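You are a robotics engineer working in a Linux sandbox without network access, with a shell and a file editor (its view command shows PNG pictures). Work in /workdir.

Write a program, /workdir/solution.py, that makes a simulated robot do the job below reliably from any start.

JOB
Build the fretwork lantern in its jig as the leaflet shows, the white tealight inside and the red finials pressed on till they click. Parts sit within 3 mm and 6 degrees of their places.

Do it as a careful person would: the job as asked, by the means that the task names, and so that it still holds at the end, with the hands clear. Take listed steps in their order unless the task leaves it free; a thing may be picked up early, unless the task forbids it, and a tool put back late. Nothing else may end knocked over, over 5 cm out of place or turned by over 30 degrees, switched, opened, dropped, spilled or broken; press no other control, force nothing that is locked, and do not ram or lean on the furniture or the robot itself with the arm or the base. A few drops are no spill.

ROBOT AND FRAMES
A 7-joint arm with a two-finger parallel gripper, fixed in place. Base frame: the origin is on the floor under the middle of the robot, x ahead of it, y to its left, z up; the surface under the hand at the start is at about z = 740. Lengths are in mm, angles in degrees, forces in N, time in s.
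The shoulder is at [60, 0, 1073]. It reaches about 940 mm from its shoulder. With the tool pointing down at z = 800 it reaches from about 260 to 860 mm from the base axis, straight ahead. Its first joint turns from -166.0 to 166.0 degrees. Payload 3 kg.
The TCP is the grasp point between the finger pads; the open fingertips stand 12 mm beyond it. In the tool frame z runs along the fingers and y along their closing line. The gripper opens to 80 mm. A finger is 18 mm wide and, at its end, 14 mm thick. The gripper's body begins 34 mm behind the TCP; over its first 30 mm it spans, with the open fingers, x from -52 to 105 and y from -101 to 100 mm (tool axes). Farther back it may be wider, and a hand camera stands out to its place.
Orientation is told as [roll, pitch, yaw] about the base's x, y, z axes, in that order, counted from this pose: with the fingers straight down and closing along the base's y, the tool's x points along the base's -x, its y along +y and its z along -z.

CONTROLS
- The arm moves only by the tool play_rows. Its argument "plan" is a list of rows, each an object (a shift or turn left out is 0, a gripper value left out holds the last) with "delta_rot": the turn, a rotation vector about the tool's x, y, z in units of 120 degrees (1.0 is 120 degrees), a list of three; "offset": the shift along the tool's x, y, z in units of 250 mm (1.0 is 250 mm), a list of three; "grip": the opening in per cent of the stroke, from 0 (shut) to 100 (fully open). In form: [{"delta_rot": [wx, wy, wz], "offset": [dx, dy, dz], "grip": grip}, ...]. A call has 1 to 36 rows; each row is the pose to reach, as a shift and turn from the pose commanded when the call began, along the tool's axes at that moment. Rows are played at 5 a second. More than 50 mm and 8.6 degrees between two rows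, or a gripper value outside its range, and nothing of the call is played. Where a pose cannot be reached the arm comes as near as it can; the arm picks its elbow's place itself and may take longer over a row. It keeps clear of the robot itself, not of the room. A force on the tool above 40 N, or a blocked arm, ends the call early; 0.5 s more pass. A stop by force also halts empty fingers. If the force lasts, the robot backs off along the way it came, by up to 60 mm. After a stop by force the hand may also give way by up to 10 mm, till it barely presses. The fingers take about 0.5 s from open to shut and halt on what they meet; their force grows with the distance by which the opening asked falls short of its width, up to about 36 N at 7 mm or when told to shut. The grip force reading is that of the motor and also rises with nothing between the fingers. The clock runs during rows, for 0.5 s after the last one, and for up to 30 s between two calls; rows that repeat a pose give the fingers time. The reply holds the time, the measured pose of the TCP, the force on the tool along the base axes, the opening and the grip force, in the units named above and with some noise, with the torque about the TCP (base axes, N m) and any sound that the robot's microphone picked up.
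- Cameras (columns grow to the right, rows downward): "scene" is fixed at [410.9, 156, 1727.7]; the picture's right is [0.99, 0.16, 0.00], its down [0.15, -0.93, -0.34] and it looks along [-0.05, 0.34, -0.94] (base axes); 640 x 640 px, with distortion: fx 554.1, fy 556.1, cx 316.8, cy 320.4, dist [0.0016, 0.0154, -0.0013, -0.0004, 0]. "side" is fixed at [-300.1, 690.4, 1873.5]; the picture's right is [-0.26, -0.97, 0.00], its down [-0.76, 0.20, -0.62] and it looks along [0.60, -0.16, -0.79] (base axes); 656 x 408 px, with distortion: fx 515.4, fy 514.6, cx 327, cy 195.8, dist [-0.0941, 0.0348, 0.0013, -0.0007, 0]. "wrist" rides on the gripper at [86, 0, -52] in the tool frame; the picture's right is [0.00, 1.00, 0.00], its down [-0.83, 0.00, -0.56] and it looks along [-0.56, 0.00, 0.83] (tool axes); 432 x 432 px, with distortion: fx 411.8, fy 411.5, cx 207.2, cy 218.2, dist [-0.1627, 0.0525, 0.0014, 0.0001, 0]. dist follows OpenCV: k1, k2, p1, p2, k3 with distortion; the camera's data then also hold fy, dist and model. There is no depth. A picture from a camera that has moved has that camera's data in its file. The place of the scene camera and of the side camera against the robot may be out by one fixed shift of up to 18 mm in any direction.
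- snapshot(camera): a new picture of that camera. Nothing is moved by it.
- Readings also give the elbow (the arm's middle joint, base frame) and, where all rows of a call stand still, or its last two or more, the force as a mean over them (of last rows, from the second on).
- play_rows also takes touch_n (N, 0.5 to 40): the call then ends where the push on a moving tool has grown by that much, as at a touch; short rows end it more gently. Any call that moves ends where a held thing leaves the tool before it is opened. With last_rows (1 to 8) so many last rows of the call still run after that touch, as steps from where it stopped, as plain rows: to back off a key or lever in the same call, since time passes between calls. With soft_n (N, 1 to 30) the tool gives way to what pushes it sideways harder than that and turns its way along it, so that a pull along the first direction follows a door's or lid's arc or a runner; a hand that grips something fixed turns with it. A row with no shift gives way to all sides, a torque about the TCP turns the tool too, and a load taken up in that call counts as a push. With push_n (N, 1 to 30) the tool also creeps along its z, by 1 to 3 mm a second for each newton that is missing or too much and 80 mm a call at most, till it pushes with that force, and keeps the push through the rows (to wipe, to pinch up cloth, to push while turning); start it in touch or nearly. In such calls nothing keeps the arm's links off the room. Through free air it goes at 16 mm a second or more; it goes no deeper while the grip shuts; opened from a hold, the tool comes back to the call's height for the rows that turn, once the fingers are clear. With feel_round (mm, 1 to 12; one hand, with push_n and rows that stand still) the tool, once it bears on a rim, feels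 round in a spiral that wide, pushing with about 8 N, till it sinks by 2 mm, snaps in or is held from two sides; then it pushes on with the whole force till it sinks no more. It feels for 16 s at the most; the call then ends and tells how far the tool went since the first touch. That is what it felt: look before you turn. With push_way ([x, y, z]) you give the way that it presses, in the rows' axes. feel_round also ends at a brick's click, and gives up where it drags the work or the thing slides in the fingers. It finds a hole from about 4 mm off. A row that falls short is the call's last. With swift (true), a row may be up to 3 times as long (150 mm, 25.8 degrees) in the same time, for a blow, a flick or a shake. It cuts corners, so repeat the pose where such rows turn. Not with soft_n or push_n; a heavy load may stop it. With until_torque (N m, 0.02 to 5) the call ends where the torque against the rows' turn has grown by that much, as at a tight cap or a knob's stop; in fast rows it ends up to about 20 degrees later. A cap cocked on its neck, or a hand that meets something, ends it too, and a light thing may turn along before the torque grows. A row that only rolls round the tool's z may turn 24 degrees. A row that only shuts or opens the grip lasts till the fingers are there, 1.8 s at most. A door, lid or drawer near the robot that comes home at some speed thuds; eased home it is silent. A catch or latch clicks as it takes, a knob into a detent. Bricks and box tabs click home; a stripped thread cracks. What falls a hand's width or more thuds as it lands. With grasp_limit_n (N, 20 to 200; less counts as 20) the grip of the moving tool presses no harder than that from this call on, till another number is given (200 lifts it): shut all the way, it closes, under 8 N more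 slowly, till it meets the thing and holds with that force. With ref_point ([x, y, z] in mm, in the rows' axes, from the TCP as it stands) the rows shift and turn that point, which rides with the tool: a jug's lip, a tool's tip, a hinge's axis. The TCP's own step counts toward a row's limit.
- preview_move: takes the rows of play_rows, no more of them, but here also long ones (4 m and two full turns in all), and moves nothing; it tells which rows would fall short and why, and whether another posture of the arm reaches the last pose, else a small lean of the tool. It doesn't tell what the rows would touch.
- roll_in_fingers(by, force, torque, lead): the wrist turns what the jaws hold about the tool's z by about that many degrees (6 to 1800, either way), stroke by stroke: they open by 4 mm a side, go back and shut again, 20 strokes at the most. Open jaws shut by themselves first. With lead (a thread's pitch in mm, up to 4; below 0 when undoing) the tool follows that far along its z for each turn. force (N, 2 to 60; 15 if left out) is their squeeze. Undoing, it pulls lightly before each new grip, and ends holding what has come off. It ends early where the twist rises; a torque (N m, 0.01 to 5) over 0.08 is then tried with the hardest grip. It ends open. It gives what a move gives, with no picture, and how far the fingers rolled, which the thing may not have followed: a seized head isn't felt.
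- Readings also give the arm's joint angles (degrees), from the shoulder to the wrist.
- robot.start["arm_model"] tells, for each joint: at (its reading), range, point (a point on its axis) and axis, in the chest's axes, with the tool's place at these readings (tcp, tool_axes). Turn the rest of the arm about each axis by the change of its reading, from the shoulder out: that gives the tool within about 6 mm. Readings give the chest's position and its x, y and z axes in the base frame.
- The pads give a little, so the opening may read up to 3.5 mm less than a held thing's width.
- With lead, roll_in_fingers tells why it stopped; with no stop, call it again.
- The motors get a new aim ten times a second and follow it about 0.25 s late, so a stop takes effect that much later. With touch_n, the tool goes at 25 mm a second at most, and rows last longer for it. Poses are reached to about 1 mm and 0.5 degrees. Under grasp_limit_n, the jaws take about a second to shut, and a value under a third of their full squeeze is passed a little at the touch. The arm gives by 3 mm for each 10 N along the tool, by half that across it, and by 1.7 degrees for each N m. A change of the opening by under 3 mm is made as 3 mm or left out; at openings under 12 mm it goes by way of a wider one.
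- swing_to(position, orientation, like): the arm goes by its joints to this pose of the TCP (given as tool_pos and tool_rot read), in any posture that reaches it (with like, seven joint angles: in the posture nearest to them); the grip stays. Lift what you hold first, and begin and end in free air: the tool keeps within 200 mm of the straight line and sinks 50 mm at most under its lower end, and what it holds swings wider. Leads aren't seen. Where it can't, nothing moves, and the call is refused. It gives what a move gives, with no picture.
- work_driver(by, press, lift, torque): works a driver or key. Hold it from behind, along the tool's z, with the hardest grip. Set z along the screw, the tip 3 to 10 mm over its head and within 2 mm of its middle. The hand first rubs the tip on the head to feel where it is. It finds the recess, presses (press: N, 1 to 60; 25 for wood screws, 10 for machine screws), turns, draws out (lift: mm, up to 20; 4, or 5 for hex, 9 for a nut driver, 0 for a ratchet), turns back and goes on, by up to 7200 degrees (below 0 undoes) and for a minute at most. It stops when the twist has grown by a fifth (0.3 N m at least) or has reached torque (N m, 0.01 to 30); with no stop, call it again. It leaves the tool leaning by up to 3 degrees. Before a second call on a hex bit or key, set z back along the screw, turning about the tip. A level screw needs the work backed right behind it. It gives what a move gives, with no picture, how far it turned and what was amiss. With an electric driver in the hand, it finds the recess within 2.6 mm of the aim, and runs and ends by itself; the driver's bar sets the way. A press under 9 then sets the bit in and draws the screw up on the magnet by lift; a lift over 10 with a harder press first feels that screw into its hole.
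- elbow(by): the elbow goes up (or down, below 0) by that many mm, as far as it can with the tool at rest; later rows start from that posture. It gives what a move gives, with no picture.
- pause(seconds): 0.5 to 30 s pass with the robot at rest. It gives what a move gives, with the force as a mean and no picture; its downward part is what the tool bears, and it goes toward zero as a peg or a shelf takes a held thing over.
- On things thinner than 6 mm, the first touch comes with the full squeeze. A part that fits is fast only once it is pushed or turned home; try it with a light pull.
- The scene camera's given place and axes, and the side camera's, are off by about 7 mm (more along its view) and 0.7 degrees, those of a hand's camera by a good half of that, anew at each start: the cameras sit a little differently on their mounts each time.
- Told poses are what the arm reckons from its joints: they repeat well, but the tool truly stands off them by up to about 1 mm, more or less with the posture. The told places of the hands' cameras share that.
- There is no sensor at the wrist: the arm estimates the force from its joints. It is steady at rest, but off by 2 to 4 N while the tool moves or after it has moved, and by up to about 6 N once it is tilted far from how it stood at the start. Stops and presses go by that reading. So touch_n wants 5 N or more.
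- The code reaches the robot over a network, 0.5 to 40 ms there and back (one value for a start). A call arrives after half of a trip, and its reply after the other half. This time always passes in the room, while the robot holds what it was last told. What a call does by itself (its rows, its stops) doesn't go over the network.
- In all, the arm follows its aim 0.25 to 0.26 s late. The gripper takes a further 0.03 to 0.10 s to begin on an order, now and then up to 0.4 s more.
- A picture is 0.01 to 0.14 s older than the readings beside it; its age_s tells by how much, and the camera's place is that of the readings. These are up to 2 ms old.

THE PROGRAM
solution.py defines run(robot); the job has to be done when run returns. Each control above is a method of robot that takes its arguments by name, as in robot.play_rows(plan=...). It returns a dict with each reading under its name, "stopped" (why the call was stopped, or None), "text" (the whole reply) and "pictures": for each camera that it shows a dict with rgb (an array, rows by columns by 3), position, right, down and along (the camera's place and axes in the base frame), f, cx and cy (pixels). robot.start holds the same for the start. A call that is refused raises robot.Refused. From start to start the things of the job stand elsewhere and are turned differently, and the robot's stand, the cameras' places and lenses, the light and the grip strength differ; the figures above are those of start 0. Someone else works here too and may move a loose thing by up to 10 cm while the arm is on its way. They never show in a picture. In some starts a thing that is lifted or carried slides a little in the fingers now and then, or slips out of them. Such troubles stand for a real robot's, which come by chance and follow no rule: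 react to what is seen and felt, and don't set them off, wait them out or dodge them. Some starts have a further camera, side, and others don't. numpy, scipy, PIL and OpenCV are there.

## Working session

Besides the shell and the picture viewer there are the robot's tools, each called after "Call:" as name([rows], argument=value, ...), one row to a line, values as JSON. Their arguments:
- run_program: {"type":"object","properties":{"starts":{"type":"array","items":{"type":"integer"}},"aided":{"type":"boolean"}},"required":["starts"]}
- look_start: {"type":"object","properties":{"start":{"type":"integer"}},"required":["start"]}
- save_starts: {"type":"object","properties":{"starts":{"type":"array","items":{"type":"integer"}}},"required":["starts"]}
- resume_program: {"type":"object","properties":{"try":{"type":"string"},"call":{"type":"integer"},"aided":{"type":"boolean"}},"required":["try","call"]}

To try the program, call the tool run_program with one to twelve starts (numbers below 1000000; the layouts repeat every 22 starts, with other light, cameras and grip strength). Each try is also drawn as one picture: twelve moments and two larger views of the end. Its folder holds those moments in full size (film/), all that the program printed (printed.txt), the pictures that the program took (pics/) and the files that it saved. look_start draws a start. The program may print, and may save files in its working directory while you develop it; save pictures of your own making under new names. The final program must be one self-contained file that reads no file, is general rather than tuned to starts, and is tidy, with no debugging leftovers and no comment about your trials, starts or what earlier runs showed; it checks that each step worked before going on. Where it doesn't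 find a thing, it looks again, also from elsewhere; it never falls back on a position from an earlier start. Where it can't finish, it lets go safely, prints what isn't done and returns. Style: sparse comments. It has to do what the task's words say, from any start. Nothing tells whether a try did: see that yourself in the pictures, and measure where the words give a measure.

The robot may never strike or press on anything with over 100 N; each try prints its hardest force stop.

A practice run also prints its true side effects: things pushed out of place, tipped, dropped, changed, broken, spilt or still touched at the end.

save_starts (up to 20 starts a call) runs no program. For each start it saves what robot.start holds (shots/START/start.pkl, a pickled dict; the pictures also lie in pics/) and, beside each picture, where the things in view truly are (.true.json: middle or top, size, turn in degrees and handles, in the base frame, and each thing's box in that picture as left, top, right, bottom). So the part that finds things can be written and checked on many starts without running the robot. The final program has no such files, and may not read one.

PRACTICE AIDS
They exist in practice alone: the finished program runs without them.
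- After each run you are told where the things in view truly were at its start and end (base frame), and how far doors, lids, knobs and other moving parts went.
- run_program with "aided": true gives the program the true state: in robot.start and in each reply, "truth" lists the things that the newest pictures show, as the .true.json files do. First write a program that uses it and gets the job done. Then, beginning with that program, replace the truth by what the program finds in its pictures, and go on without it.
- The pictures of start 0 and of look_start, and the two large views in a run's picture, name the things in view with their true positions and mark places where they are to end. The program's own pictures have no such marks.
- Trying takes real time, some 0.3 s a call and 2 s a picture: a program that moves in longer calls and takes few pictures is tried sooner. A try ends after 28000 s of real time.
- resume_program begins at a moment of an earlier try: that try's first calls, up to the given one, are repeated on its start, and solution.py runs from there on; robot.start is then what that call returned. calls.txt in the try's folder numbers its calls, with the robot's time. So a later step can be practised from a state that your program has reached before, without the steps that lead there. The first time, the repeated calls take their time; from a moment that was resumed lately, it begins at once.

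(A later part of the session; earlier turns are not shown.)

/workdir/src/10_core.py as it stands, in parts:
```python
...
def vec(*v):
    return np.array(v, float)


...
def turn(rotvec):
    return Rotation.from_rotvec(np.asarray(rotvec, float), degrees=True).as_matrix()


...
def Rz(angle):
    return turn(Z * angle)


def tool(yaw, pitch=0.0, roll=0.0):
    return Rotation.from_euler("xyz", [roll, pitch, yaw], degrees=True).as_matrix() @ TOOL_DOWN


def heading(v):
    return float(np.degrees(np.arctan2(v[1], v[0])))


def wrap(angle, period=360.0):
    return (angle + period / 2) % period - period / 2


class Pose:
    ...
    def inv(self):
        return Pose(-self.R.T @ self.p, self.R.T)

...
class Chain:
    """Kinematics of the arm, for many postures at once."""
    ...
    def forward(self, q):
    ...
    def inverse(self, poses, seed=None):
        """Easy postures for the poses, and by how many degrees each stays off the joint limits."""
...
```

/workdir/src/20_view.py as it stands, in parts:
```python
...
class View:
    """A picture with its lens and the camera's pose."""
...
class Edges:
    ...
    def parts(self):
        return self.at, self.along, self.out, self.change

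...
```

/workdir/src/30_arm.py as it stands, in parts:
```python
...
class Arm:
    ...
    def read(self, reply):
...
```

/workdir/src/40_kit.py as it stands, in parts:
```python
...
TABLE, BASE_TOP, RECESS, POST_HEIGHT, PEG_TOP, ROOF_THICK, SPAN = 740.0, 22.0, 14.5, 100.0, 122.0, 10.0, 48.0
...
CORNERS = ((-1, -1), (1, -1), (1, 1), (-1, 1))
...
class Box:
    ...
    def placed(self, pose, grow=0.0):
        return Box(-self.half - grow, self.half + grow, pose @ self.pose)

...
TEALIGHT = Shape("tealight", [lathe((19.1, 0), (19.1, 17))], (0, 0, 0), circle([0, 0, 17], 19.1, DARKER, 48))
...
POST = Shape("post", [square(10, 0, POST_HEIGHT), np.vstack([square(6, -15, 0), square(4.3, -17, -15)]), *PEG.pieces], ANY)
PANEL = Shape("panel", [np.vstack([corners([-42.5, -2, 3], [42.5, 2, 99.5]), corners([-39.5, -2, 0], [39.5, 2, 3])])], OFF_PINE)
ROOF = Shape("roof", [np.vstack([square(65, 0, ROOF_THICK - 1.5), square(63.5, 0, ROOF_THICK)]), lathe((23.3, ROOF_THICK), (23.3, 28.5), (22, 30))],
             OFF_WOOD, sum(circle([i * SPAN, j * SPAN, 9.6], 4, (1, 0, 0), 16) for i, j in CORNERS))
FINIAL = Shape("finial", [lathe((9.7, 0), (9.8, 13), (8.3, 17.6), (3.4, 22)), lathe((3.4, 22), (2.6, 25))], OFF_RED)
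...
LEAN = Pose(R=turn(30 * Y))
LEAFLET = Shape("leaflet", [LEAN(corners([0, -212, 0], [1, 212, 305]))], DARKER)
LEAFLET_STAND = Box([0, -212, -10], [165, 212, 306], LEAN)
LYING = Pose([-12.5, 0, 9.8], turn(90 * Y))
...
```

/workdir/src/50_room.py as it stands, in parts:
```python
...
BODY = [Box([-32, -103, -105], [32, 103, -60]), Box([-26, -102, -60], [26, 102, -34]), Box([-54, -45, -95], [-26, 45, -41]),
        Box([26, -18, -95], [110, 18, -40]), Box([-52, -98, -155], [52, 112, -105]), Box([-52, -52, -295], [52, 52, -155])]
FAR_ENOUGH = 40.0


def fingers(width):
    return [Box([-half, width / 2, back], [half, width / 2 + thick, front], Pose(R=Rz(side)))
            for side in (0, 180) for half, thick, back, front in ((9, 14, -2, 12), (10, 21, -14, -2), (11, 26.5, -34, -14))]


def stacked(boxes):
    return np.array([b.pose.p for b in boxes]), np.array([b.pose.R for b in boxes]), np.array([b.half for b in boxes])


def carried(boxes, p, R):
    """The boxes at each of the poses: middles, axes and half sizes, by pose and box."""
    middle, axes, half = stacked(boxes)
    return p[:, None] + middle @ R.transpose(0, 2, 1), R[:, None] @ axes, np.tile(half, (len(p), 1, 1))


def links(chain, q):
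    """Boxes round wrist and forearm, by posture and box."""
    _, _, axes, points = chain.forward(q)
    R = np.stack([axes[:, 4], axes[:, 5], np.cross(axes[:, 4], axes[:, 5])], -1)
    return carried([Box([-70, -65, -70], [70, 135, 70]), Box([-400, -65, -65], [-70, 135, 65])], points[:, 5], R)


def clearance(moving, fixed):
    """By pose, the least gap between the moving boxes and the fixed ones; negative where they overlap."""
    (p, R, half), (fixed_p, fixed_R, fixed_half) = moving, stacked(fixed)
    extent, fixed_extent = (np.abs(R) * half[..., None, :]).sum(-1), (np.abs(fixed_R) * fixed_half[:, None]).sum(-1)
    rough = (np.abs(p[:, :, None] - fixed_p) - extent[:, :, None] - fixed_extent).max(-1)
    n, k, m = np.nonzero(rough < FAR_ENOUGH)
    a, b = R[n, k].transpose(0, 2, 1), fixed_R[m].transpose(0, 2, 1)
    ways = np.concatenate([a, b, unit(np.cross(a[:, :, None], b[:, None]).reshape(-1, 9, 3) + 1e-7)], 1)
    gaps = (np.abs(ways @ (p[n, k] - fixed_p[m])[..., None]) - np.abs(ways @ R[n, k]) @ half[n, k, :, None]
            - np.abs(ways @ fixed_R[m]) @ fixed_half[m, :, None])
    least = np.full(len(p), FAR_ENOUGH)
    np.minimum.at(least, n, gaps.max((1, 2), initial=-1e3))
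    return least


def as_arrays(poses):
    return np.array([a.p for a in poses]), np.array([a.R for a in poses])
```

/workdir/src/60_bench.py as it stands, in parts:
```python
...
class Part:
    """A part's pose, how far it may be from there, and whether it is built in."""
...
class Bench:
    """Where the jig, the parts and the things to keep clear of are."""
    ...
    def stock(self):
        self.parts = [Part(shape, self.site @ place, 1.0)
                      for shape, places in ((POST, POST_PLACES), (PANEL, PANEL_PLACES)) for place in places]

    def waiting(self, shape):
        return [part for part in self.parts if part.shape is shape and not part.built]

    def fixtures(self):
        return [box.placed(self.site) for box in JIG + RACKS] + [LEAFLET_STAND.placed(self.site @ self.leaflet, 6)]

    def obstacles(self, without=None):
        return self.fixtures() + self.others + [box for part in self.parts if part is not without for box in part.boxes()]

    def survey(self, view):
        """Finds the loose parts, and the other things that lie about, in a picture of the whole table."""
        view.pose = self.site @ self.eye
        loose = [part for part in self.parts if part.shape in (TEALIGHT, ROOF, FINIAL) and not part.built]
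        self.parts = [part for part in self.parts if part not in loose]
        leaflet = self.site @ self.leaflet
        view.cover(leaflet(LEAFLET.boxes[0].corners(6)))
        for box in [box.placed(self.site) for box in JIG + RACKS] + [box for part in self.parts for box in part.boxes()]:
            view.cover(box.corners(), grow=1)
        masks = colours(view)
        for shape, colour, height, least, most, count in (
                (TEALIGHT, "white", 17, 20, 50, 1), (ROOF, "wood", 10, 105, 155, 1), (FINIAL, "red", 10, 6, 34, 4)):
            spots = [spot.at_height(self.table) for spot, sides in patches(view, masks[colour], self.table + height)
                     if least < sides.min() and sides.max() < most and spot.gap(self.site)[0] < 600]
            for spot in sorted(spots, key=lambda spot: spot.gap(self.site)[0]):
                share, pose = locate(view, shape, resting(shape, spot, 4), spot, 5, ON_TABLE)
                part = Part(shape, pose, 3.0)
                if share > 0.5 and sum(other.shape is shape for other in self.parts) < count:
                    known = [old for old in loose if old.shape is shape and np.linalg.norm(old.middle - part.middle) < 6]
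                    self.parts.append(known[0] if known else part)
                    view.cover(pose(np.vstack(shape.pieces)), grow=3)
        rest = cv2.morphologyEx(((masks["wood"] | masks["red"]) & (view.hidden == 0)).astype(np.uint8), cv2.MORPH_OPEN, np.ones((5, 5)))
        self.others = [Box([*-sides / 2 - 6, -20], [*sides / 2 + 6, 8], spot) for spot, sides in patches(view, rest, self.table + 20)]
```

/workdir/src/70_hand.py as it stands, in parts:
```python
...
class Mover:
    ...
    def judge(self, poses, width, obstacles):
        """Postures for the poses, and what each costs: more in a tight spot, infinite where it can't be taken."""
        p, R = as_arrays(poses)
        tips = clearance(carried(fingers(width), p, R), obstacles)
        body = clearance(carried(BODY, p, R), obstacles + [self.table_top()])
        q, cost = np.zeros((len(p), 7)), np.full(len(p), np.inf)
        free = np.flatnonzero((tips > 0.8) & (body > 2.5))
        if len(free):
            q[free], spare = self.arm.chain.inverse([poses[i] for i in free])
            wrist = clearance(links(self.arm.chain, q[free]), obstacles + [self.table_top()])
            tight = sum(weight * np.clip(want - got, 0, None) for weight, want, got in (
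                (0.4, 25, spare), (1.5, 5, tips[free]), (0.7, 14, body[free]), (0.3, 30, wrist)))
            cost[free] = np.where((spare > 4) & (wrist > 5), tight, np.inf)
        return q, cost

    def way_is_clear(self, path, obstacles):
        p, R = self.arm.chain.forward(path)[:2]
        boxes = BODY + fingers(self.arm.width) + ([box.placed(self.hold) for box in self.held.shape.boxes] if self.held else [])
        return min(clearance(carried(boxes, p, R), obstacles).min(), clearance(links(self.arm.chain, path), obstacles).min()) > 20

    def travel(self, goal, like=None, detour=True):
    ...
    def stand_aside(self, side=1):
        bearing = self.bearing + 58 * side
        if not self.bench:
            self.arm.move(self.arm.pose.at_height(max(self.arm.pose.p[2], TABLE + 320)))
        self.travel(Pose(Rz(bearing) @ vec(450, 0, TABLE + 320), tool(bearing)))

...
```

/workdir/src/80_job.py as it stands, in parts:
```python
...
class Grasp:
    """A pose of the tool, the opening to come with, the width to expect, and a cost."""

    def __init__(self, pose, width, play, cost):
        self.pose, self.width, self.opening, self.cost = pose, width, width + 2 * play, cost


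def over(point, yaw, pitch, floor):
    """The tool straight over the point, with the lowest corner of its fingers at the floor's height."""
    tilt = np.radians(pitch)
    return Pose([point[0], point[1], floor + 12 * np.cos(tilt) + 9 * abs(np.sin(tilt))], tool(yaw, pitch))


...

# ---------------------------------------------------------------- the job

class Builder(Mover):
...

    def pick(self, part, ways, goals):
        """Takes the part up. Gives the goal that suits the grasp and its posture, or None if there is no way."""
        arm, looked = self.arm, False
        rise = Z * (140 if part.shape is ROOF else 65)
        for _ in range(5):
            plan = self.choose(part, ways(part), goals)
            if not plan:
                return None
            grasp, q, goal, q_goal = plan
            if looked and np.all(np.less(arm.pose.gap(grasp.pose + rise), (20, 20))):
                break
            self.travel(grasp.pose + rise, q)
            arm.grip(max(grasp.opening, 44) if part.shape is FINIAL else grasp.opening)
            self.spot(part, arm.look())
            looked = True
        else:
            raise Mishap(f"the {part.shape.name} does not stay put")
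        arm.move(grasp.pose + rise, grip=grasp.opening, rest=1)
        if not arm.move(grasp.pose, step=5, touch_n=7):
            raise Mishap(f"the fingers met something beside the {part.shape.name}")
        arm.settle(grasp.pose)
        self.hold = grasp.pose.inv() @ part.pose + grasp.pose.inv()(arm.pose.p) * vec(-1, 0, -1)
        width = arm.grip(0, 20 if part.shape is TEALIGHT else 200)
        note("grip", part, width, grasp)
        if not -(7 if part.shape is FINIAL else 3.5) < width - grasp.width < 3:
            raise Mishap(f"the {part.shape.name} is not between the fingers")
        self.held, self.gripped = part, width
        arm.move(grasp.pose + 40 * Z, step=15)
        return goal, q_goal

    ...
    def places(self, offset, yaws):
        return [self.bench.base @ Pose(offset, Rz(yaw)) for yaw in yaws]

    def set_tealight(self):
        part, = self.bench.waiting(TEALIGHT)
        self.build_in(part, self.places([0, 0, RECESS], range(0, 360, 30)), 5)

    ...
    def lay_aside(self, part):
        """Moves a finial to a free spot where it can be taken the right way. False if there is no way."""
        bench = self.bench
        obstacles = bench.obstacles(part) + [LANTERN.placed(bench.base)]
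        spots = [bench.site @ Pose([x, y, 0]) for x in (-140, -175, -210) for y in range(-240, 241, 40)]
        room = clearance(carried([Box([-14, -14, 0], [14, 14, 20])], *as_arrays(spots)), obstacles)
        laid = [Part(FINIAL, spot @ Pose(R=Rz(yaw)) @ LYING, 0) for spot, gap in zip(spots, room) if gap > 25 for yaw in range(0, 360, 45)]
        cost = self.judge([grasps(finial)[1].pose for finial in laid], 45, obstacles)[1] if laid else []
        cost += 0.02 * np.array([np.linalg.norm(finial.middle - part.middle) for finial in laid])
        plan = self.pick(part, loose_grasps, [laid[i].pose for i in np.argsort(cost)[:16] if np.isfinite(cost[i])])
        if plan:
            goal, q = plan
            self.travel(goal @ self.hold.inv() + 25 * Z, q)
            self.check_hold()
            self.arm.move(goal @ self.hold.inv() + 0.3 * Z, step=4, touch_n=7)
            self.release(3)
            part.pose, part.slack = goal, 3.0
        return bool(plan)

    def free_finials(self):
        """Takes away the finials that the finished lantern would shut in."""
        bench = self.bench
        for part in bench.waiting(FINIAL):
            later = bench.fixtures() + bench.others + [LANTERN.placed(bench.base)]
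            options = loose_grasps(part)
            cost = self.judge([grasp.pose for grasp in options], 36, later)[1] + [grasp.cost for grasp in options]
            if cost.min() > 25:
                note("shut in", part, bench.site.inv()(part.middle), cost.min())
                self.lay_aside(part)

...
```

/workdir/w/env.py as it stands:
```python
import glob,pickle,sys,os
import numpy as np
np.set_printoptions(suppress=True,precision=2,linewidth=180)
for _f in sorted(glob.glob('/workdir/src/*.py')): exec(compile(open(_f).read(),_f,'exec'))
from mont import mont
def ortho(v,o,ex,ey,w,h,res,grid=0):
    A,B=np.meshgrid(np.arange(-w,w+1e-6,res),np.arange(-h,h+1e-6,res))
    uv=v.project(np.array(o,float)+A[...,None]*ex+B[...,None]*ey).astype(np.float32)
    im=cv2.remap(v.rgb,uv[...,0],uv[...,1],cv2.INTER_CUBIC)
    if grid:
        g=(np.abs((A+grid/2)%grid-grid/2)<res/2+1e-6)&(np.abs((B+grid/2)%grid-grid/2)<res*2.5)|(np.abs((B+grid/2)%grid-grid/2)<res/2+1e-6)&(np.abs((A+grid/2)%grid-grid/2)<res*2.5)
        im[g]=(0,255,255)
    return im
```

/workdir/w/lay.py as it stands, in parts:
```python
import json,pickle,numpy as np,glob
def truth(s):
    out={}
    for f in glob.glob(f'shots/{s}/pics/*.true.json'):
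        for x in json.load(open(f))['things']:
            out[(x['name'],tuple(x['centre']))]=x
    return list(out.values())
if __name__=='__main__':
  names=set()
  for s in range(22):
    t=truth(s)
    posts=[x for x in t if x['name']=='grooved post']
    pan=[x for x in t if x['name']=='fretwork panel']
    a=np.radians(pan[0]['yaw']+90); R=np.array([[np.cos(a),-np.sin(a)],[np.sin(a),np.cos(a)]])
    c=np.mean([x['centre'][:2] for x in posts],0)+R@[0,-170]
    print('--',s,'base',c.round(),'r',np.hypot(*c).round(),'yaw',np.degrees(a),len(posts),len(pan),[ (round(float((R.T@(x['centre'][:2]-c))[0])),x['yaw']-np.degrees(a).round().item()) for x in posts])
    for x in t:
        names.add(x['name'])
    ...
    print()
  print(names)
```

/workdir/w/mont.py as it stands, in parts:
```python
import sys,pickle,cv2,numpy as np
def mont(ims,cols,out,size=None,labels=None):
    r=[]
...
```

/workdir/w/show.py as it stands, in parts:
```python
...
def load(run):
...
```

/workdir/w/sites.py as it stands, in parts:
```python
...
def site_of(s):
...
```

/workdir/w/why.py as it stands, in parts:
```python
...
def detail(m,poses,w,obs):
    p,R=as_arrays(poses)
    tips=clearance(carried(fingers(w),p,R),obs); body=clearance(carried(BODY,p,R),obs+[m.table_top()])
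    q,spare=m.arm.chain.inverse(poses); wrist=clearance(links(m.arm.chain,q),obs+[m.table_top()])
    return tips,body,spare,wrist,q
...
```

View /workdir/w/a.png

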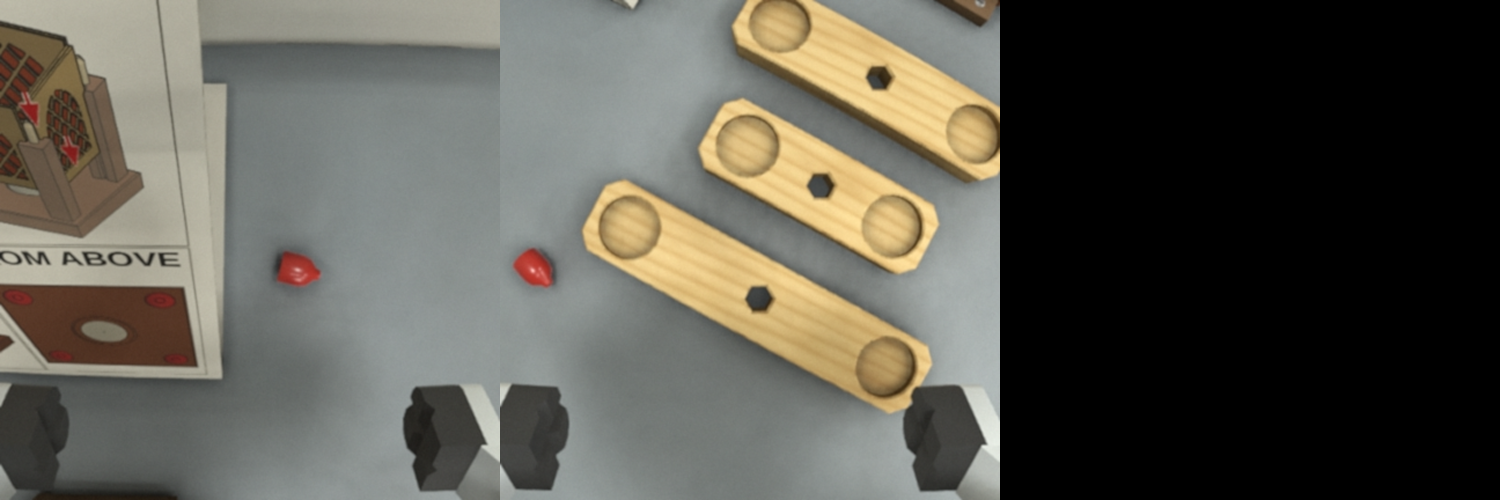

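```bash
cd /workdir && grep -E "tealight" runs/009_start1/notes.txt | cut -c1-220; python3 - <<'EOF'
import sys; sys.path.insert(0,'w')
from lay import truth
print([x for x in truth(4) if x['name']=='leaflet'])
EOF
python3 - <<'EOF'
import re
p='src/40_kit.py'; s=open(p).read()
s=s.replace("LEAFLET_STAND = Box([0, -212, -10], [165, 212, 306], LEAN)",
"LEAFLET_STAND = [Box([0, -212, 0], [4, 212, 306], LEAN), Box([0, -212, -5], [190, 212, 0]), Box([0, -130, 0], [165, 130, 306], LEAN)]")
open(p,'w').write(s)
p='src/60_bench.py'; s=open(p).read()
s=s.replace("[LEAFLET_STAND.placed(self.site @ self.leaflet, 6)]","[box.placed(self.site @ self.leaflet, 4) for box in LEAFLET_STAND]")
s=s.replace("Box([*-sides / 2 - 6, -20], [*sides / 2 + 6, 8], spot)","Box([*-sides / 2 - 2, -20], [*sides / 2 + 2, 5], spot)")
open(p,'w').write(s)
p='src/80_job.py'; s=open(p).read()
a=s.index("def over("); b=s.index("# ---------------------------------------------------------------- the job")
s=s[:a]+'''def over(point, yaw, pitch, floor, roll=0, reach=0):
    """The tool straight over the point, its fingers, which reach so far to each side, just touching the floor's height."""
    R = tool(yaw, pitch, roll)
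    return Pose([point[0], point[1], floor + np.abs(R[2]) @ (9, reach, 12)], R)


def grasps(part):
    pose, middle = part.pose, part.middle
    if part.shape is TEALIGHT:
        return [Grasp(over(middle, yaw, pitch, pose.p[2] + 6.5), 38, 6, 0.3 * abs(pitch))
                for yaw in range(0, 360, 10) for pitch in (0, 15, 28, 38, 47, -15, -26)]
    if part.shape is POST:
        return [Grasp(over(pose.p, pose.yaw + yaw, 0, pose.p[2] + POST_HEIGHT - 18), 20, 5, 0) for yaw in (0, 90, 180, 270)]
    if part.shape is PANEL:
        return [Grasp(over(pose.p, pose.yaw + yaw, 0, pose.p[2] + 82), 4, 7, 0) for yaw in (0, 180)]
    if part.shape is ROOF:
        return [Grasp(over(middle, pose.yaw + yaw, pitch, pose.p[2] + ROOF_THICK + 2.5), 46.5, 5,
                      0.5 * abs(pitch) + 0.2 * abs(wrap(yaw - 45, 90))) for yaw in range(0, 360, 15) for pitch in (0, 15, -15, 28)]
    if pose.R[2, 2] > 0.9:
        return [Grasp(over(pose.p, yaw, pitch, pose.p[2] + 1.3), 19.5, 4, 0.1 * abs(pitch + 25))
                for yaw in range(0, 360, 20) for pitch in (-25, 0, 20)]
    return [Grasp(over(pose([0, 0, 11]), heading(pose.R[:, 2]), pitch, pose.p[2] - 8.5), 19.5, 5, 0.2 * abs(pitch - 40))
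            for pitch in (40, 45, 32, 25)]


def loose_grasps(part):
    """Any way to take a finial that is good enough to lay it down elsewhere."""
    axis, floor = heading(part.pose.R[:, 2]), part.middle[2] - 8.5
    if part.pose.R[2, 2] > 0.9:
        return grasps(part)
    found = []
    for yaw in range(0, 360, 10):
        skew = abs(wrap(yaw, 180))
        width, centre = np.interp(skew, (0, 30, 45, 90), (19.5, 24, 25.5, 25)), np.interp(skew, (0, 90), (9, 12.5))
        cost = np.interp(skew, (0, 15, 45, 75, 90), (0, 4, 25, 16, 8))
        found += [Grasp(over(part.pose([0, 0, centre]), axis + yaw, pitch, floor, roll, width / 2 + 18), width, 4,
                        cost + 0.15 * abs(pitch) + abs(roll))
                  for pitch in (0, 12, 24, 34, 44, -12, -22) for roll in (0, 7, -7)]
    return found


'''+s[b:]
s=s.replace("self.places([0, 0, RECESS], range(0, 360, 30)), 5)","self.places([0, 0, RECESS + 2], range(0, 360, 30)), 5)")
s=s.replace("grasps(finial)[1].pose","grasps(finial)[0].pose")
open(p,'w').write(s)
EOF
cat > w/dry.py <<'EOF'
from env import *
from sites import site_of
from lay import truth
import time
EV=[]
def note(*a): pass
class Rb: pass
class FakeArm(Arm):
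    def __init__(s,st):
        s.chain=Chain(st); s.q=np.array(st['joint angles']); p,R=s.chain.forward(s.q)[:2]; s.pose=s.aim=Pose(p[0],R[0]); s.width=80; s.stopped=None; s.reply={'heard':'snap'}; s.expect=None
    def move(s,*path,grip=None,**o):
        for g in path:
            q,sp=s.chain.inverse([g],s.q)
            if sp[0]<-.5: EV.append('UNREACH')
            s.q=q[0]; s.pose=s.aim=g
        if grip is not None: s.width=grip
        return True
    def settle(s,*a): pass
    def swing(s,g,like): s.q=like; s.pose=s.aim=g; return True
    def grip(s,o,limit=0): s.width=max(o,s.expect) if o==0 and s.expect else o; return s.width
    def look(s): return None
class Dry(Builder):
    def survey(s): s.stand_aside()
    def spot(s,part,view): part.slack=0.5
    def check_hold(s): pass
    def read_grooves(s,p): p.pose=p.pose@Pose(R=Rz(90*np.random.randint(4)))
    def choose(s,part,*a):
        r=Builder.choose(s,part,*a)
        if r: s.arm.expect=r[0].width; s.last=r[0]
        return r
    def lay_aside(s,part):
        xy=s.bench.site.inv()(part.middle); r=Builder.lay_aside(s,part)
        n=sum(p.built for p in s.bench.parts)
        EV.append(f"[{n}:({xy[0]:.0f},{xy[1]:.0f})"+(f" c{s.last.cost:.0f}]" if r else " NO]")); return r
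    def press(s,part): s.arm.expect=None; Builder.press(s,part)
    def build_in(s,part,*a):
        r=Builder.build_in(s,part,*a)
        if not r and part.shape is not FINIAL: EV.append('NOWAY '+part.shape.name)
        return r
def make(s,jitter=None):
    st=pickle.load(open(f'shots/{s}/start.pkl','rb')); v=View(st['pictures']['scene']); T=site_of(s)
    b=Bench(v); b.site=b.base=T; b.stock(); b.survey(v)
    b.parts=b.parts[:8]
    for x in truth(s):
        c=x['centre']
        if x['name']=='white tealight': b.parts.append(Part(TEALIGHT,Pose([c[0],c[1],740]),3))
        if x['name']=='lantern roof': b.parts.append(Part(ROOF,Pose([c[0],c[1],740],Rz(x['yaw'])),3))
    b0=Bench(View(st['pictures']['scene'])); b0.site=b0.base=T; b0.stock(); b0.survey(View(st['pictures']['scene'])); b.parts+=b0.waiting(FINIAL)
    if s==20: b.others=[o for o in b.others if np.linalg.norm(o.pose.p-b.waiting(ROOF)[0].middle)>100]
    r=Rb(); r.start=st; m=Dry(r); m.arm=FakeArm(st); m.bench=b; return m
if __name__=='__main__':
  for s in eval(sys.argv[1]):
    m=make(s); EV.clear(); t0=time.time()
    try:
        for f in (m.set_tealight,m.set_posts,m.set_panels,m.set_roof,m.set_finials): f()
    except Trouble as e: EV.append('TROUBLE '+str(e))
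    print(s,sum(p.built for p in m.bench.parts),' '.join(EV),round(time.time()-t0),flush=True)
EOF
export OMP_NUM_THREADS=1 OPENBLAS_NUM_THREADS=1; (python3 w/dry.py "range(0,22,2)" > /tmp/d0 2>&1 &  python3 w/dry.py "range(1,22,2)" > /tmp/d1 2>&1; wait); cat /tmp/d0 /tmp/d1
```

```text
  68.5 #11 spot tealight 0.75 moved [ 0.55  2.54 -0.  ] 0.0 site [ 143.42 -345.53   -0.  ] ('true', array([ 0.31,  0.46, -0.24]))
  78.3 #11 grip tealight 37.0 F 17.8 [-0.6 -0.3  0.2] err [-0.19 -0.03  0.05  0.13  0.08 -0.02] rot [ -0. -15.   5.] q [-24.  68.   1.  61.   9.  38. -35.]
  79.4 #12 hold tealight 0.78 shift [-1.85  0.    0.24] [ 0.07  1.53 -0.02] w 37.0 ('true', array([ 2.8,  0.8, 11.9]), 0)
  84.5 #13 hold tealight 0.81 shift [-1.94  0.05  0.47] [-0.    1.11 -0.  ] w 37.0 ('true', array([ 2.4,  1. , 11.7]), 1)
  90.0 #13 entry tealight [-0.1  -0.05 -0.09] z 785.7 F [ 2.3 -1.1  0.5] 
  92.8 #13 lowered tealight [ 0.01  0.19 -1.61] z 776.2 F [1.1 0.1 0.8] 
[{'name': 'leaflet', 'centre': [665.0, 690.0, 873.0], 'size': [420.0, 193.0, 265.0], 'yaw': -44.0, 'tilt': 0, 'foot_top_z': [740.0, 1005.0], 'box': [426, 198, 641, 509]}]
Traceback (most recent call last):
  File "/workdir/w/dry.py", line 55, in <module>
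    for f in (m.set_tealight,m.set_posts,m.set_panels,m.set_roof,m.set_finials): f()
                                                                                 ~^^
  File "/workdir/src/80_job.py", line 182, in set_tealight
    self.build_in(part, self.places([0, 0, RECESS + 2], range(0, 360, 30)), 5)
    ~~~~~~~~~~~~~^^^^^^^^^^^^^^^^^^^^^^^^^^^^^^^^^^^^^^^^^^^^^^^^^^^^^^^^^^^^^
  File "/workdir/w/dry.py", line 37, in build_in
    r=Builder.build_in(s,part,*a)
  File "/workdir/src/80_job.py", line 162, in build_in
    plan = self.pick(part, grasps, goals)
  File "/workdir/src/80_job.py", line 123, in pick
    note("grip", part, width, grasp)
    ^^^^
NameError: name 'note' is not defined. Did you mean: 'None'?
Traceback (most recent call last):
  File "/workdir/w/dry.py", line 55, in <module>
    for f in (m.set_tealight,m.set_posts,m.set_panels,m.set_roof,m.set_finials): f()
                                                                                 ~^^
  File "/workdir/src/80_job.py", line 182, in set_tealight
    self.build_in(part, self.places([0, 0, RECESS + 2], range(0, 360, 30)), 5)
    ~~~~~~~~~~~~~^^^^^^^^^^^^^^^^^^^^^^^^^^^^^^^^^^^^^^^^^^^^^^^^^^^^^^^^^^^^^
  File "/workdir/w/dry.py", line 37, in build_in
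    r=Builder.build_in(s,part,*a)
  File "/workdir/src/80_job.py", line 162, in build_in
    plan = self.pick(part, grasps, goals)
  File "/workdir/src/80_job.py", line 123, in pick
    note("grip", part, width, grasp)
    ^^^^
NameError: name 'note' is not defined. Did you mean: 'None'?
```

```bash
cd /workdir && echo 'def note(*a): pass' >> w/env.py; export OMP_NUM_THREADS=1 OPENBLAS_NUM_THREADS=1; (python3 w/dry.py "range(0,22,2)" > /tmp/d0 2>&1 &  python3 w/dry.py "range(1,22,2)" > /tmp/d1 2>&1; wait); cat /tmp/d0 /tmp/d1
```

```text
0 13 [1:(112,71) c25] NOWAY panel [10:(125,-188) c16] [11:(96,-260) c10] [12:(137,-251) c10] 12
2 14 [1:(-107,76) c2] [12:(94,-260) c2] [13:(80,-322) c2] 15
4 13 [1:(104,119) NO] [2:(104,119) NO] [3:(104,119) NO] [4:(104,119) NO] [12:(104,119) NO] [12:(98,-138) c23] [13:(104,119) NO] TROUBLE no finial can be reached 15
6 14 [12:(-60,-117) c4] [13:(-6,-135) c11] 11
8 14 [11:(-141,-66) c8] [12:(-166,9) c8] [13:(85,-222) c2] 11
10 14 [11:(-63,-117) c4] [12:(100,104) c2] [13:(-115,-154) c8] 10
12 13 [1:(234,-266) NO] [2:(234,-266) NO] [3:(234,-266) NO] [4:(234,-266) NO] [10:(-122,41) c9] [11:(88,-115) c5] [12:(97,-232) c2] [13:(234,-266) NO] TROUBLE no finial can be reached 11
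14 14 [1:(227,-124) c35] UNREACH UNREACH [1:(147,-407) c18] [13:(-131,74) c2] 11
16 14 [1:(140,-11) c0] [12:(29,-130) c3] [13:(76,-129) c3] 10
18 14 [1:(130,-398) c25] 9
20 14 [1:(103,-98) c8] [12:(-125,-33) c4] [13:(-184,11) c0] 10
1 14 [12:(-142,99) c4] [13:(-141,-202) c0] 13
3 14 [1:(-19,-100) c20] [12:(-145,-79) c5] [13:(174,-348) c2] 12
5 14 [1:(-26,-102) c8] [1:(108,113) NO] [1:(173,-270) c18] [2:(108,113) c28] 11
7 14 [1:(106,-83) c0] [1:(124,111) c17] [13:(-12,-167) c4] 11
9 14 [1:(125,46) c9] [11:(84,-137) c10] [12:(132,-263) c10] [13:(21,-338) c0] 13
11 13 NOWAY panel [11:(31,-274) c0] [12:(174,-380) c12] 10
13 14 [1:(221,-214) c24] [13:(-102,-93) c10] 10
15 14 [1:(139,-182) c10] [12:(145,232) c8] 10
17 14 [1:(129,-53) c2] [1:(212,-320) c25] [12:(-13,-164) c12] [13:(125,-206) c5] 11
19 13 [1:(108,-50) c8] [1:(124,108) NO] [2:(124,108) NO] [3:(124,108) c17] NOWAY panel [12:(55,-128) c3] 12
Traceback (most recent call last):
  File "/workdir/w/dry.py", line 53, in <module>
    m=make(s); EV.clear(); t0=time.time()
  File "/workdir/w/dry.py", line 42, in make
    b=Bench(v); b.site=b.base=T; b.stock(); b.survey(v)
  File "/workdir/src/60_bench.py", line 40, in __init__
    raise Trouble("the jig is not to be seen")
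env.Trouble: the jig is not to be seen
```

```bash
cd /workdir && cat > w/t2.py <<'EOF'
from dry import *
from why import detail
def show(m,p,opts,w,obs,n=3):
    T=m.bench.site
    tips,body,spare,wrist,q=detail(m,[g.pose for g in opts],w,obs)
    sc=np.minimum.reduce([tips-.8,body-2.5,np.where(spare<0,-50,spare-4),wrist-5])
    for i in np.argsort(-sc)[:n]:
        P=opts[i].pose; z=T.R.T@P.R[:,2]; pp,R=as_arrays([P])
        which=[(k,j,round(float(c),1)) for k,bx in enumerate(BODY) for j,o in enumerate(obs) for c in clearance(carried([bx],pp,R),[o]) if c<2.5]
        print('   ',i,'z',z.round(2),'x',(T.R.T@P.R[:,0]).round(2),'tips %.1f body %.1f spare %.1f wrist %.1f'%(tips[i],body[i],spare[i],wrist[i]),q[i].round(),which)
if __name__=='__main__':
  for s in (0,11,19):
    m=make(s); b=m.bench; p=b.waiting(PANEL)[-1]; print(s,p.middle,np.hypot(*p.middle[:2])); b.parts=b.parts[4:]
    show(m,p,grasps(p),18,b.obstacles(p))
  for s,xy in ((4,(104,119)),(12,(234,-266))):
    m=make(s); b=m.bench; T=b.site; p=min(b.waiting(FINIAL),key=lambda p:np.linalg.norm(T.inv()(p.middle)[:2]-xy)); print(s,b.leaflet.p,b.leaflet.yaw)
    b.parts=b.parts[:3]+b.parts[4:8]
    show(m,p,loose_grasps(p),33,b.obstacles(p),6)
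EOF
python3 w/t2.py
```

```text
0 [331.54 798.25 793.75] 864.3634906299259
    0 z [ 0.  0. -1.] x [-0. -1.  0.] tips 18.6 body 27.5 spare -1.0 wrist 40.0 [ 71.  73.   0.  35.  -0.  71. -64.] []
    1 z [ 0.  0. -1.] x [0. 1. 0.] tips 18.6 body 27.5 spare -1.0 wrist 40.0 [ 72.  73.  -2.  35.   2.  71. 116.] []
11 [749.   430.   793.75] 863.6556026565219
    0 z [ 0.  0. -1.] x [-0. -1.  0.] tips 17.5 body 27.5 spare -1.0 wrist 40.0 [ 32.  74.   0.  34.  -0.  72. -58.] []
    1 z [ 0.  0. -1.] x [0. 1. 0.] tips 17.5 body 27.5 spare -1.0 wrist 40.0 [ 34.  74.  -6.  33.   6.  72. 119.] []
19 [331.54 798.25 793.75] 864.3634906299259
    0 z [ 0.  0. -1.] x [-0. -1.  0.] tips 18.6 body 27.5 spare -1.0 wrist 40.0 [ 71.  73.   0.  35.  -0.  71. -64.] []
    1 z [ 0.  0. -1.] x [0. 1. 0.] tips 18.6 body 27.5 spare -1.0 wrist 40.0 [ 72.  73.  -2.  35.   2.  71. 116.] []
4 [148.42  78.14  -0.  ] 0.6505318314533465
    421 z [-0.03  0.12 -0.99] x [-0.96 -0.29  0.  ] tips -3.4 body 1.2 spare 16.4 wrist 0.4 [ 50.  73.   1.  46.   6.  62. -14.] [(4, 17, 1.2)]
    157 z [ 0.33  0.46 -0.82] x [0.33 0.76 0.56] tips 3.1 body -5.9 spare 37.1 wrist 3.0 [42. 62. 12. 77. 40. 26. 82.] [(1, 5, -4.2), (1, 7, -4.2), (1, 15, -5.9), (2, 2, -0.6)]
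    400 z [-0.01  0.12 -0.99] x [-0.99 -0.12  0.  ] tips -3.0 body 8.0 spare 19.6 wrist -4.5 [50. 72.  1. 50.  7. 59. -4.] []
    160 z [ 0.39  0.58 -0.71] x [0.29 0.66 0.69] tips 2.1 body -10.0 spare 36.6 wrist 17.3 [39. 62. 14. 76. 57. 29. 66.] [(1, 5, -6.9), (1, 7, -6.9), (1, 15, 0.0), (2, 0, -5.4), (2, 2, -10.0)]
    337 z [ 0.05  0.11 -0.99] x [-0.92  0.4  -0.  ] tips -3.1 body -10.6 spare 27.8 wrist -7.2 [50. 68.  1. 58.  6. 51. 26.] [(3, 15, -10.6)]
    138 z [ 0.38  0.58 -0.72] x [0.4  0.6  0.69] tips 0.3 body -10.7 spare 36.2 wrist 15.1 [39. 63. 14. 76. 57. 29. 74.] [(1, 5, -6.8), (1, 7, -6.8), (1, 15, -8.8), (2, 0, -3.8), (2, 1, 0.7), (2, 2, -10.7)]
12 [163.63  52.26  -0.  ] 4.390606135267859
    643 z [ 0.69 -0.09 -0.71] x [0.72 0.03 0.69] tips 40.0 body -2.3 spare 7.3 wrist -0.7 [ -28.   88.   21.   41.  -14.   10. -202.] [(0, 5, -1.4), (1, 5, -2.3)]
    602 z [ 0.69 -0.09 -0.71] x [ 0.69 -0.22  0.69] tips 40.0 body -4.4 spare 11.8 wrist -2.2 [ -25.   86.   16.   42.   -2.   10. -194.] [(0, 5, 1.3), (1, 5, -4.4)]
    621 z [ 0.69 -0.09 -0.72] x [ 0.71 -0.1   0.69] tips 40.0 body -3.9 spare 10.3 wrist -2.6 [ -26.   88.   18.   40.   -7.   11. -198.] [(0, 5, -0.8), (1, 5, -3.9)]
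    622 z [ 0.67 -0.21 -0.71] x [ 0.71 -0.1   0.69] tips 40.0 body -10.8 spare 12.2 wrist 4.9 [ -19.   86.    2.   42.   -4.    8. -186.] [(0, 5, -10.8), (1, 5, -10.0)]
    600 z [ 0.66 -0.21 -0.72] x [ 0.69 -0.22  0.69] tips 40.0 body -13.0 spare 11.2 wrist 4.7 [ -18.   86.    0.   41.    1.    9. -181.] [(0, 5, -13.0), (1, 5, -7.6)]
    581 z [ 0.67 -0.21 -0.71] x [ 0.64 -0.33  0.69] tips 40.0 body -13.1 spare 12.4 wrist 5.5 [ -18.   85.    0.   42.    1.    8. -175.] [(0, 5, -13.1), (1, 5, -5.3)]
```

```bash
cd /workdir && python3 - <<'EOF'
import sys; sys.path.insert(0,'w')
from show import *
D,V=load('009')
print([(i,round(v.width)) for i,v in enumerate(V[:14]) if hasattr(v,'width')])
ims=[]
for i in (3,5,8):
    v=V[i]; H=v.hand
    im=ortho(v,H([9,0,-10]),H.R[:,1],-H.R[:,2],50,30,0.16,5)
    w=v.width
    for s in (1,-1):
        for half,thick,back,front in ((9,14,-2,12),(10,21,-14,-2),(11,26.5,-34,-14)):
            f=lambda y,z:(int((y+50)/.16),int((-(z+10)+30)/.16))
            cv2.rectangle(im,f(s*w/2,back),f(s*(w/2+thick),front),(255,0,0),1)
    ims.append(im)
mont(ims,3,'w/a.png')
EOF
```

```text
[(1, 60), (2, 50), (3, 10), (4, 40), (5, 20), (6, 30), (7, 60), (8, 14), (9, 45), (11, 50), (12, 37), (13, 37)]
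```

View /workdir/w/a.png

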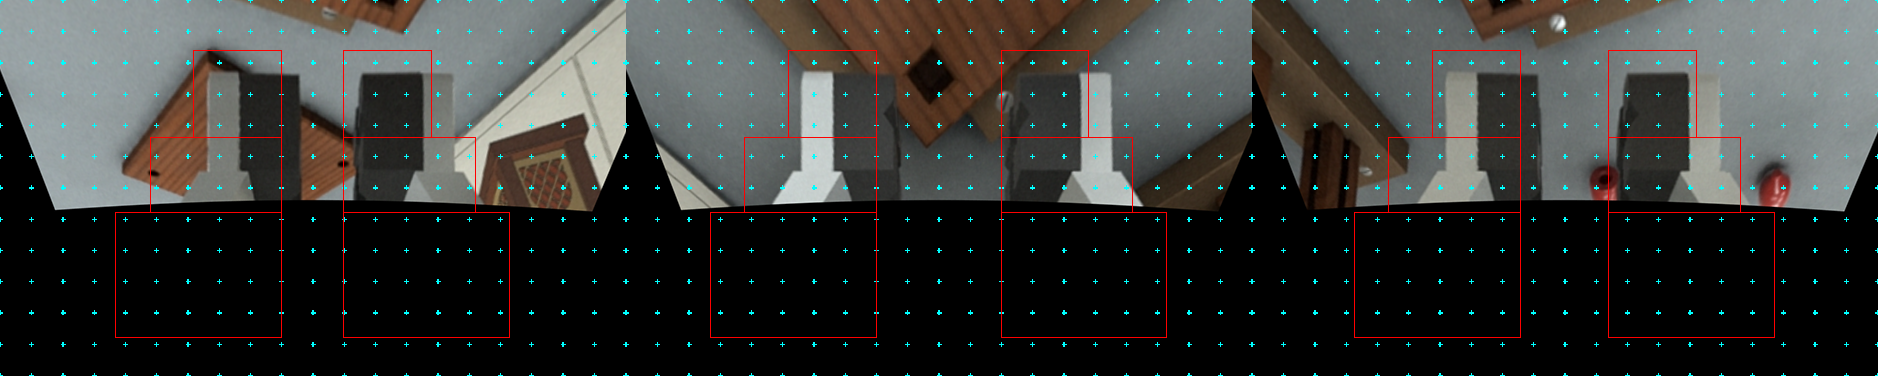

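```bash
cd /workdir && python3 - <<'EOF'
p='src/50_room.py'; s=open(p).read()
a=s.index("def fingers(width)"); b=s.index("def stacked")
s=s[:a]+s[b:]
s=s.replace("FAR_ENOUGH = 40.0","""FINGER = [Box([-half, 0, back], [half, thick, front])
          for half, thick, back, front in ((9, 14, -6, 12), (10, 17.5, -10, -6), (10, 21, -15, -10), (11, 26.5, -34, -15))]
FOREARM = [Box([-400, -62, -62], [-58, 135, 62])] + [Box([-58, -62, -28], [58, 135, 28], Pose(R=turn(angle * Y))) for angle in (0, 60, 120)]
FAR_ENOUGH = 40.0""")
a=s.index("def links"); b=s.index("def clearance")
s=s[:a]+'''def fingers(p, R, width):
    sides = (carried(FINGER, p + side[:, :, 1] * np.reshape(width, (-1, 1)) / 2, side) for side in (R, R @ Rz(180)))
    return [np.concatenate(pair, 1) for pair in zip(*sides)]


def links(chain, q):
    _, _, axes, points = chain.forward(q)
    return carried(FOREARM, points[:, 5], np.stack([axes[:, 4], axes[:, 5], np.cross(axes[:, 4], axes[:, 5])], -1))


'''+s[b:]
open(p,'w').write(s)
p='src/70_hand.py'; s=open(p).read()
s=s.replace("tips = clearance(carried(fingers(width), p, R), obstacles)","tips = clearance(fingers(p, R, width), obstacles)")
s=s.replace('''        boxes = BODY + fingers(self.arm.width) + ([box.placed(self.hold) for box in self.held.shape.boxes] if self.held else [])
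        return min(clearance(carried(boxes, p, R), obstacles).min(), clearance(links(self.arm.chain, path), obstacles).min()) > 20
''','''        boxes = BODY + ([box.placed(self.hold) for box in self.held.shape.boxes] if self.held else [])
        return all(clearance(moving, obstacles).min() > 20
                   for moving in (carried(boxes, p, R), fingers(p, R, self.arm.width), links(self.arm.chain, path)))
''')
open(p,'w').write(s)
p='src/80_job.py'; s=open(p).read()
s=s.replace('''    """A pose of the tool, the opening to come with, the width to expect, and a cost."""

    def __init__(self, pose, width, play, cost):
        self.pose, self.width, self.opening, self.cost = pose, width, width + 2 * play, cost
''','''    """A pose of the tool, the opening to come with, the width to expect, and a cost.

    With the tool aside of the part, one finger sweeps the part in.
    """

    def __init__(self, centred, width, play, cost, aside=0):
        self.centred, self.pose = centred, centred + aside * centred.R[:, 1]
        self.width, self.opening, self.cost = width, width + 2 * (play + abs(aside)), cost
''')
s=s.replace('''        return [Grasp(over(pose.p, pose.yaw + yaw, 0, pose.p[2] + 82), 4, 7, 0) for yaw in (0, 180)]
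''','''        return [Grasp(over(pose([x, 0, 0]), pose.yaw + yaw, pitch, pose.p[2] + 82 + 0.3 * abs(pitch)), 4, 7, 0.3 * abs(x) + abs(pitch))
                for yaw in (0, 180) for x in (0, 18, -18) for pitch in (0, 8, -8)]
''')
s=s.replace('''        found += [Grasp(over(part.pose([0, 0, centre]), axis + yaw, pitch, floor, roll, width / 2 + 18), width, 4,
                        cost + 0.15 * abs(pitch) + abs(roll))
                  for pitch in (0, 12, 24, 34, 44, -12, -22) for roll in (0, 7, -7)]
''','''        for pitch in (0, 12, 24, 34, 44, -12, -22):
            for roll, rise, aside in ((0, 0, 0), (0, 3.5, 0), (7, 0, 0), (-7, 0, 0), (0, 1, 12), (0, 1, -12)):
                pose = over(part.pose([0, 0, centre]), axis + yaw, pitch, floor + rise, roll, width / 2 + 17)
                found.append(Grasp(pose, width, 3, cost + 0.15 * abs(pitch) + abs(roll) + rise + 0.7 * abs(aside), aside))
''')
a=s.index("    def choose("); b=s.index("    def pick(")
s=s[:a]+'''    def rank(self, options, obstacles):
        """The easiest few of the grasps that can be made, each with its cost and posture."""
        options, ranked = sorted(options, key=lambda grasp: grasp.cost), []
        for i in range(0, len(options), 200):
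            batch = options[i:i + 200]
            if len(ranked) == 10 and ranked[-1][0] < batch[0].cost + 5:
                break
            q, cost = self.judge([grasp.pose for grasp in batch], [grasp.opening for grasp in batch], obstacles)
            cost += [grasp.cost for grasp in batch] + 0.01 * np.abs(q - self.arm.q).sum(1)
            ranked = sorted(ranked + [item for item in zip(cost, batch, q) if np.isfinite(item[0])], key=lambda item: item[0])[:10]
        return ranked

    def choose(self, part, options, goals):
        """The easiest grasp that also serves for one of the goals. Gives it with its posture, the goal, and that posture."""
        obstacles = self.bench.obstacles(part)
        pairs = [(*item, goal) for item in self.rank(options, obstacles) for goal in goals]
        if pairs:
            cost, grasp, q, goal = zip(*pairs)
            q_goal, total = self.judge([place @ part.pose.inv() @ way.centred for way, place in zip(grasp, goal)],
                                       [way.width + 10 for way in grasp], obstacles)
            total += cost + 0.015 * np.abs(q_goal - q).sum(1)
            best = total.argmin()
            if np.isfinite(total[best]):
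                return grasp[best], q[best], goal[best], q_goal[best]

'''+s[b:]
s=s.replace("self.hold = grasp.pose.inv() @ part.pose + grasp.pose","self.hold = grasp.centred.inv() @ part.pose + grasp.pose")
s=s.replace('''            options = loose_grasps(part)
            cost = self.judge([grasp.pose for grasp in options], 36, later)[1] + [grasp.cost for grasp in options]
            if cost.min() > 25:
                note("shut in", part, bench.site.inv()(part.middle), cost.min())
''','''            if not any(cost < 25 for cost, *_ in self.rank(loose_grasps(part), later)):
                note("shut in", part, bench.site.inv()(part.middle))
''')
open(p,'w').write(s)
EOF
sed -i 's/tips=clearance(carried(fingers(w),p,R),obs)/tips=clearance(fingers(p,R,w),obs)/' w/why.py
export OMP_NUM_THREADS=1 OPENBLAS_NUM_THREADS=1; (python3 w/dry.py "range(0,21,2)" > /tmp/d0 2>&1 &  python3 w/dry.py "range(1,21,2)" > /tmp/d1 2>&1; wait); cat /tmp/d0 /tmp/d1
```

```text
0 13 [1:(112,71) c18] NOWAY panel [10:(125,-188) c17] [11:(96,-260) c10] [12:(137,-251) c10] 18
2 14 [1:(-107,76) c2] [12:(94,-260) c2] [13:(80,-322) c2] 14
4 14 [1:(104,119) NO] [2:(104,119) c7] [12:(98,-138) c21] [13:(82,-340) c12] 18
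6 14 [12:(-60,-117) c2] [13:(-6,-135) c11] 14
8 14 [11:(-141,-66) c8] [12:(-166,9) c8] [13:(85,-222) c2] 16
10 14 [11:(-63,-117) c4] [12:(100,104) c2] [13:(-115,-154) c5] 16
12 14 [1:(234,-266) c34] [11:(-122,41) c9] [12:(88,-115) c4] [13:(97,-232) c0] 17
14 14 [1:(227,-124) c30] UNREACH UNREACH [1:(147,-407) c18] [13:(-131,74) c2] 18
16 14 [1:(140,-11) c0] [12:(29,-130) c7] [13:(76,-129) c2] 10
18 14 [12:(58,-366) c0] [13:(130,-398) c5] 12
20 14 [11:(-125,-33) c4] [12:(103,-98) c13] [13:(-184,11) c0] 16
1 14 [12:(-142,99) c4] 13
3 14 [1:(-19,-100) c20] [12:(-145,-79) c5] [13:(174,-348) c2] 15
5 14 [1:(-26,-102) c8] [1:(108,113) NO] [1:(173,-270) c18] [2:(108,113) c7] 17
7 14 [1:(106,-83) c0] [12:(124,111) c10] [13:(-12,-167) c2] 15
9 14 [1:(125,46) c0] [11:(84,-137) c10] [12:(132,-263) c10] [13:(21,-338) c0] 16
11 14 [12:(31,-274) c0] [13:(174,-380) c12] 14
13 14 [1:(221,-214) c24] [13:(-102,-93) c10] 16
15 14 [12:(139,-182) c17] [13:(145,232) c8] 16
17 14 [1:(129,-53) c2] [1:(212,-320) c25] [12:(-13,-164) c10] [13:(125,-206) c5] 11
19 13 [1:(108,-50) c8] [1:(124,108) c34] NOWAY panel [12:(55,-128) c4] 11
```

```bash
cd /workdir && python3 - <<'EOF'
p='src/80_job.py'; s=open(p).read()
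s=s.replace('''pose.p[2] + 82 + 0.3 * abs(pitch)), 4, 7, 0.3 * abs(x) + abs(pitch))
                for yaw in (0, 180) for x in (0, 18, -18) for pitch in (0, 8, -8)]''','''pose.p[2] + 82), 4, 7, 0.2 * abs(x) + 0.3 * abs(pitch))
                for yaw in (0, 180) for x in (0, 12, -12, 24, -24) for pitch in (0, 8, -8, 16, 24)]''')
open(p,'w').write(s)
EOF
cat > w/t2.py <<'EOF'
from dry import *
from why import detail
for s in (0,11,19,4,20,3):
    m=make(s); b=m.bench; T=b.site; p=b.waiting(PANEL)[-1]
    for post,k in zip(b.parts[:4],range(4)): i,j=CORNERS[k]; post.pose=m.places([i*SPAN,j*SPAN,BASE_TOP],[0])[0]; post.slack=.5
    p.slack=.5
    goals=m.places(Rz(-90)@vec(SPAN,0,BASE_TOP),[0,180])
    r=Builder.choose(m,p,grasps(p),goals)
    print(s,len(m.rank(grasps(p),b.obstacles(p))),r and (p.pose.inv()(r[0].pose.p),T.R.T@r[0].pose.R[:,2],r[1].round(),r[3].round(),m.judge([r[0].pose],18,b.obstacles(p))[1],m.judge([r[2]@p.pose.inv()@r[0].pose],14,b.obstacles(p))[1]))
EOF
python3 w/t2.py
```

```text
0 1 None
11 10 (array([ 0.  ,  0.  , 95.14]), array([ 0.  ,  0.14, -0.99]), array([ 30.,  68.,   1.,  45.,   6.,  63., -62.]), array([   8.,   31.,    0.,  107.,    1.,   50., -173.]), array([4.]), array([5.84]))
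19 1 None
4 10 (array([ 0.,  0., 94.]), array([ 0.,  0., -1.]), array([ 65.,  72.,  -0.,  37.,  -0.,  71., -70.]), array([39., 37., -0., 97., -0., 45., -6.]), array([7.4]), array([1.75]))
20 10 (array([ 0.,  0., 94.]), array([ 0.,  0., -1.]), array([ 65.,  72.,   0.,  36.,   0.,  71., -70.]), array([39., 37.,  0., 97.,  0., 45., -6.]), array([7.54]), array([1.75]))
3 10 (array([ 0.,  0., 94.]), array([ 0.,  0., -1.]), array([ 29.,  63.,   0.,  54.,   0.,  63., -61.]), array([  4.,  27.,   0., 115.,   0.,  38.,   4.]), array([0.44]), array([1.75]))
```

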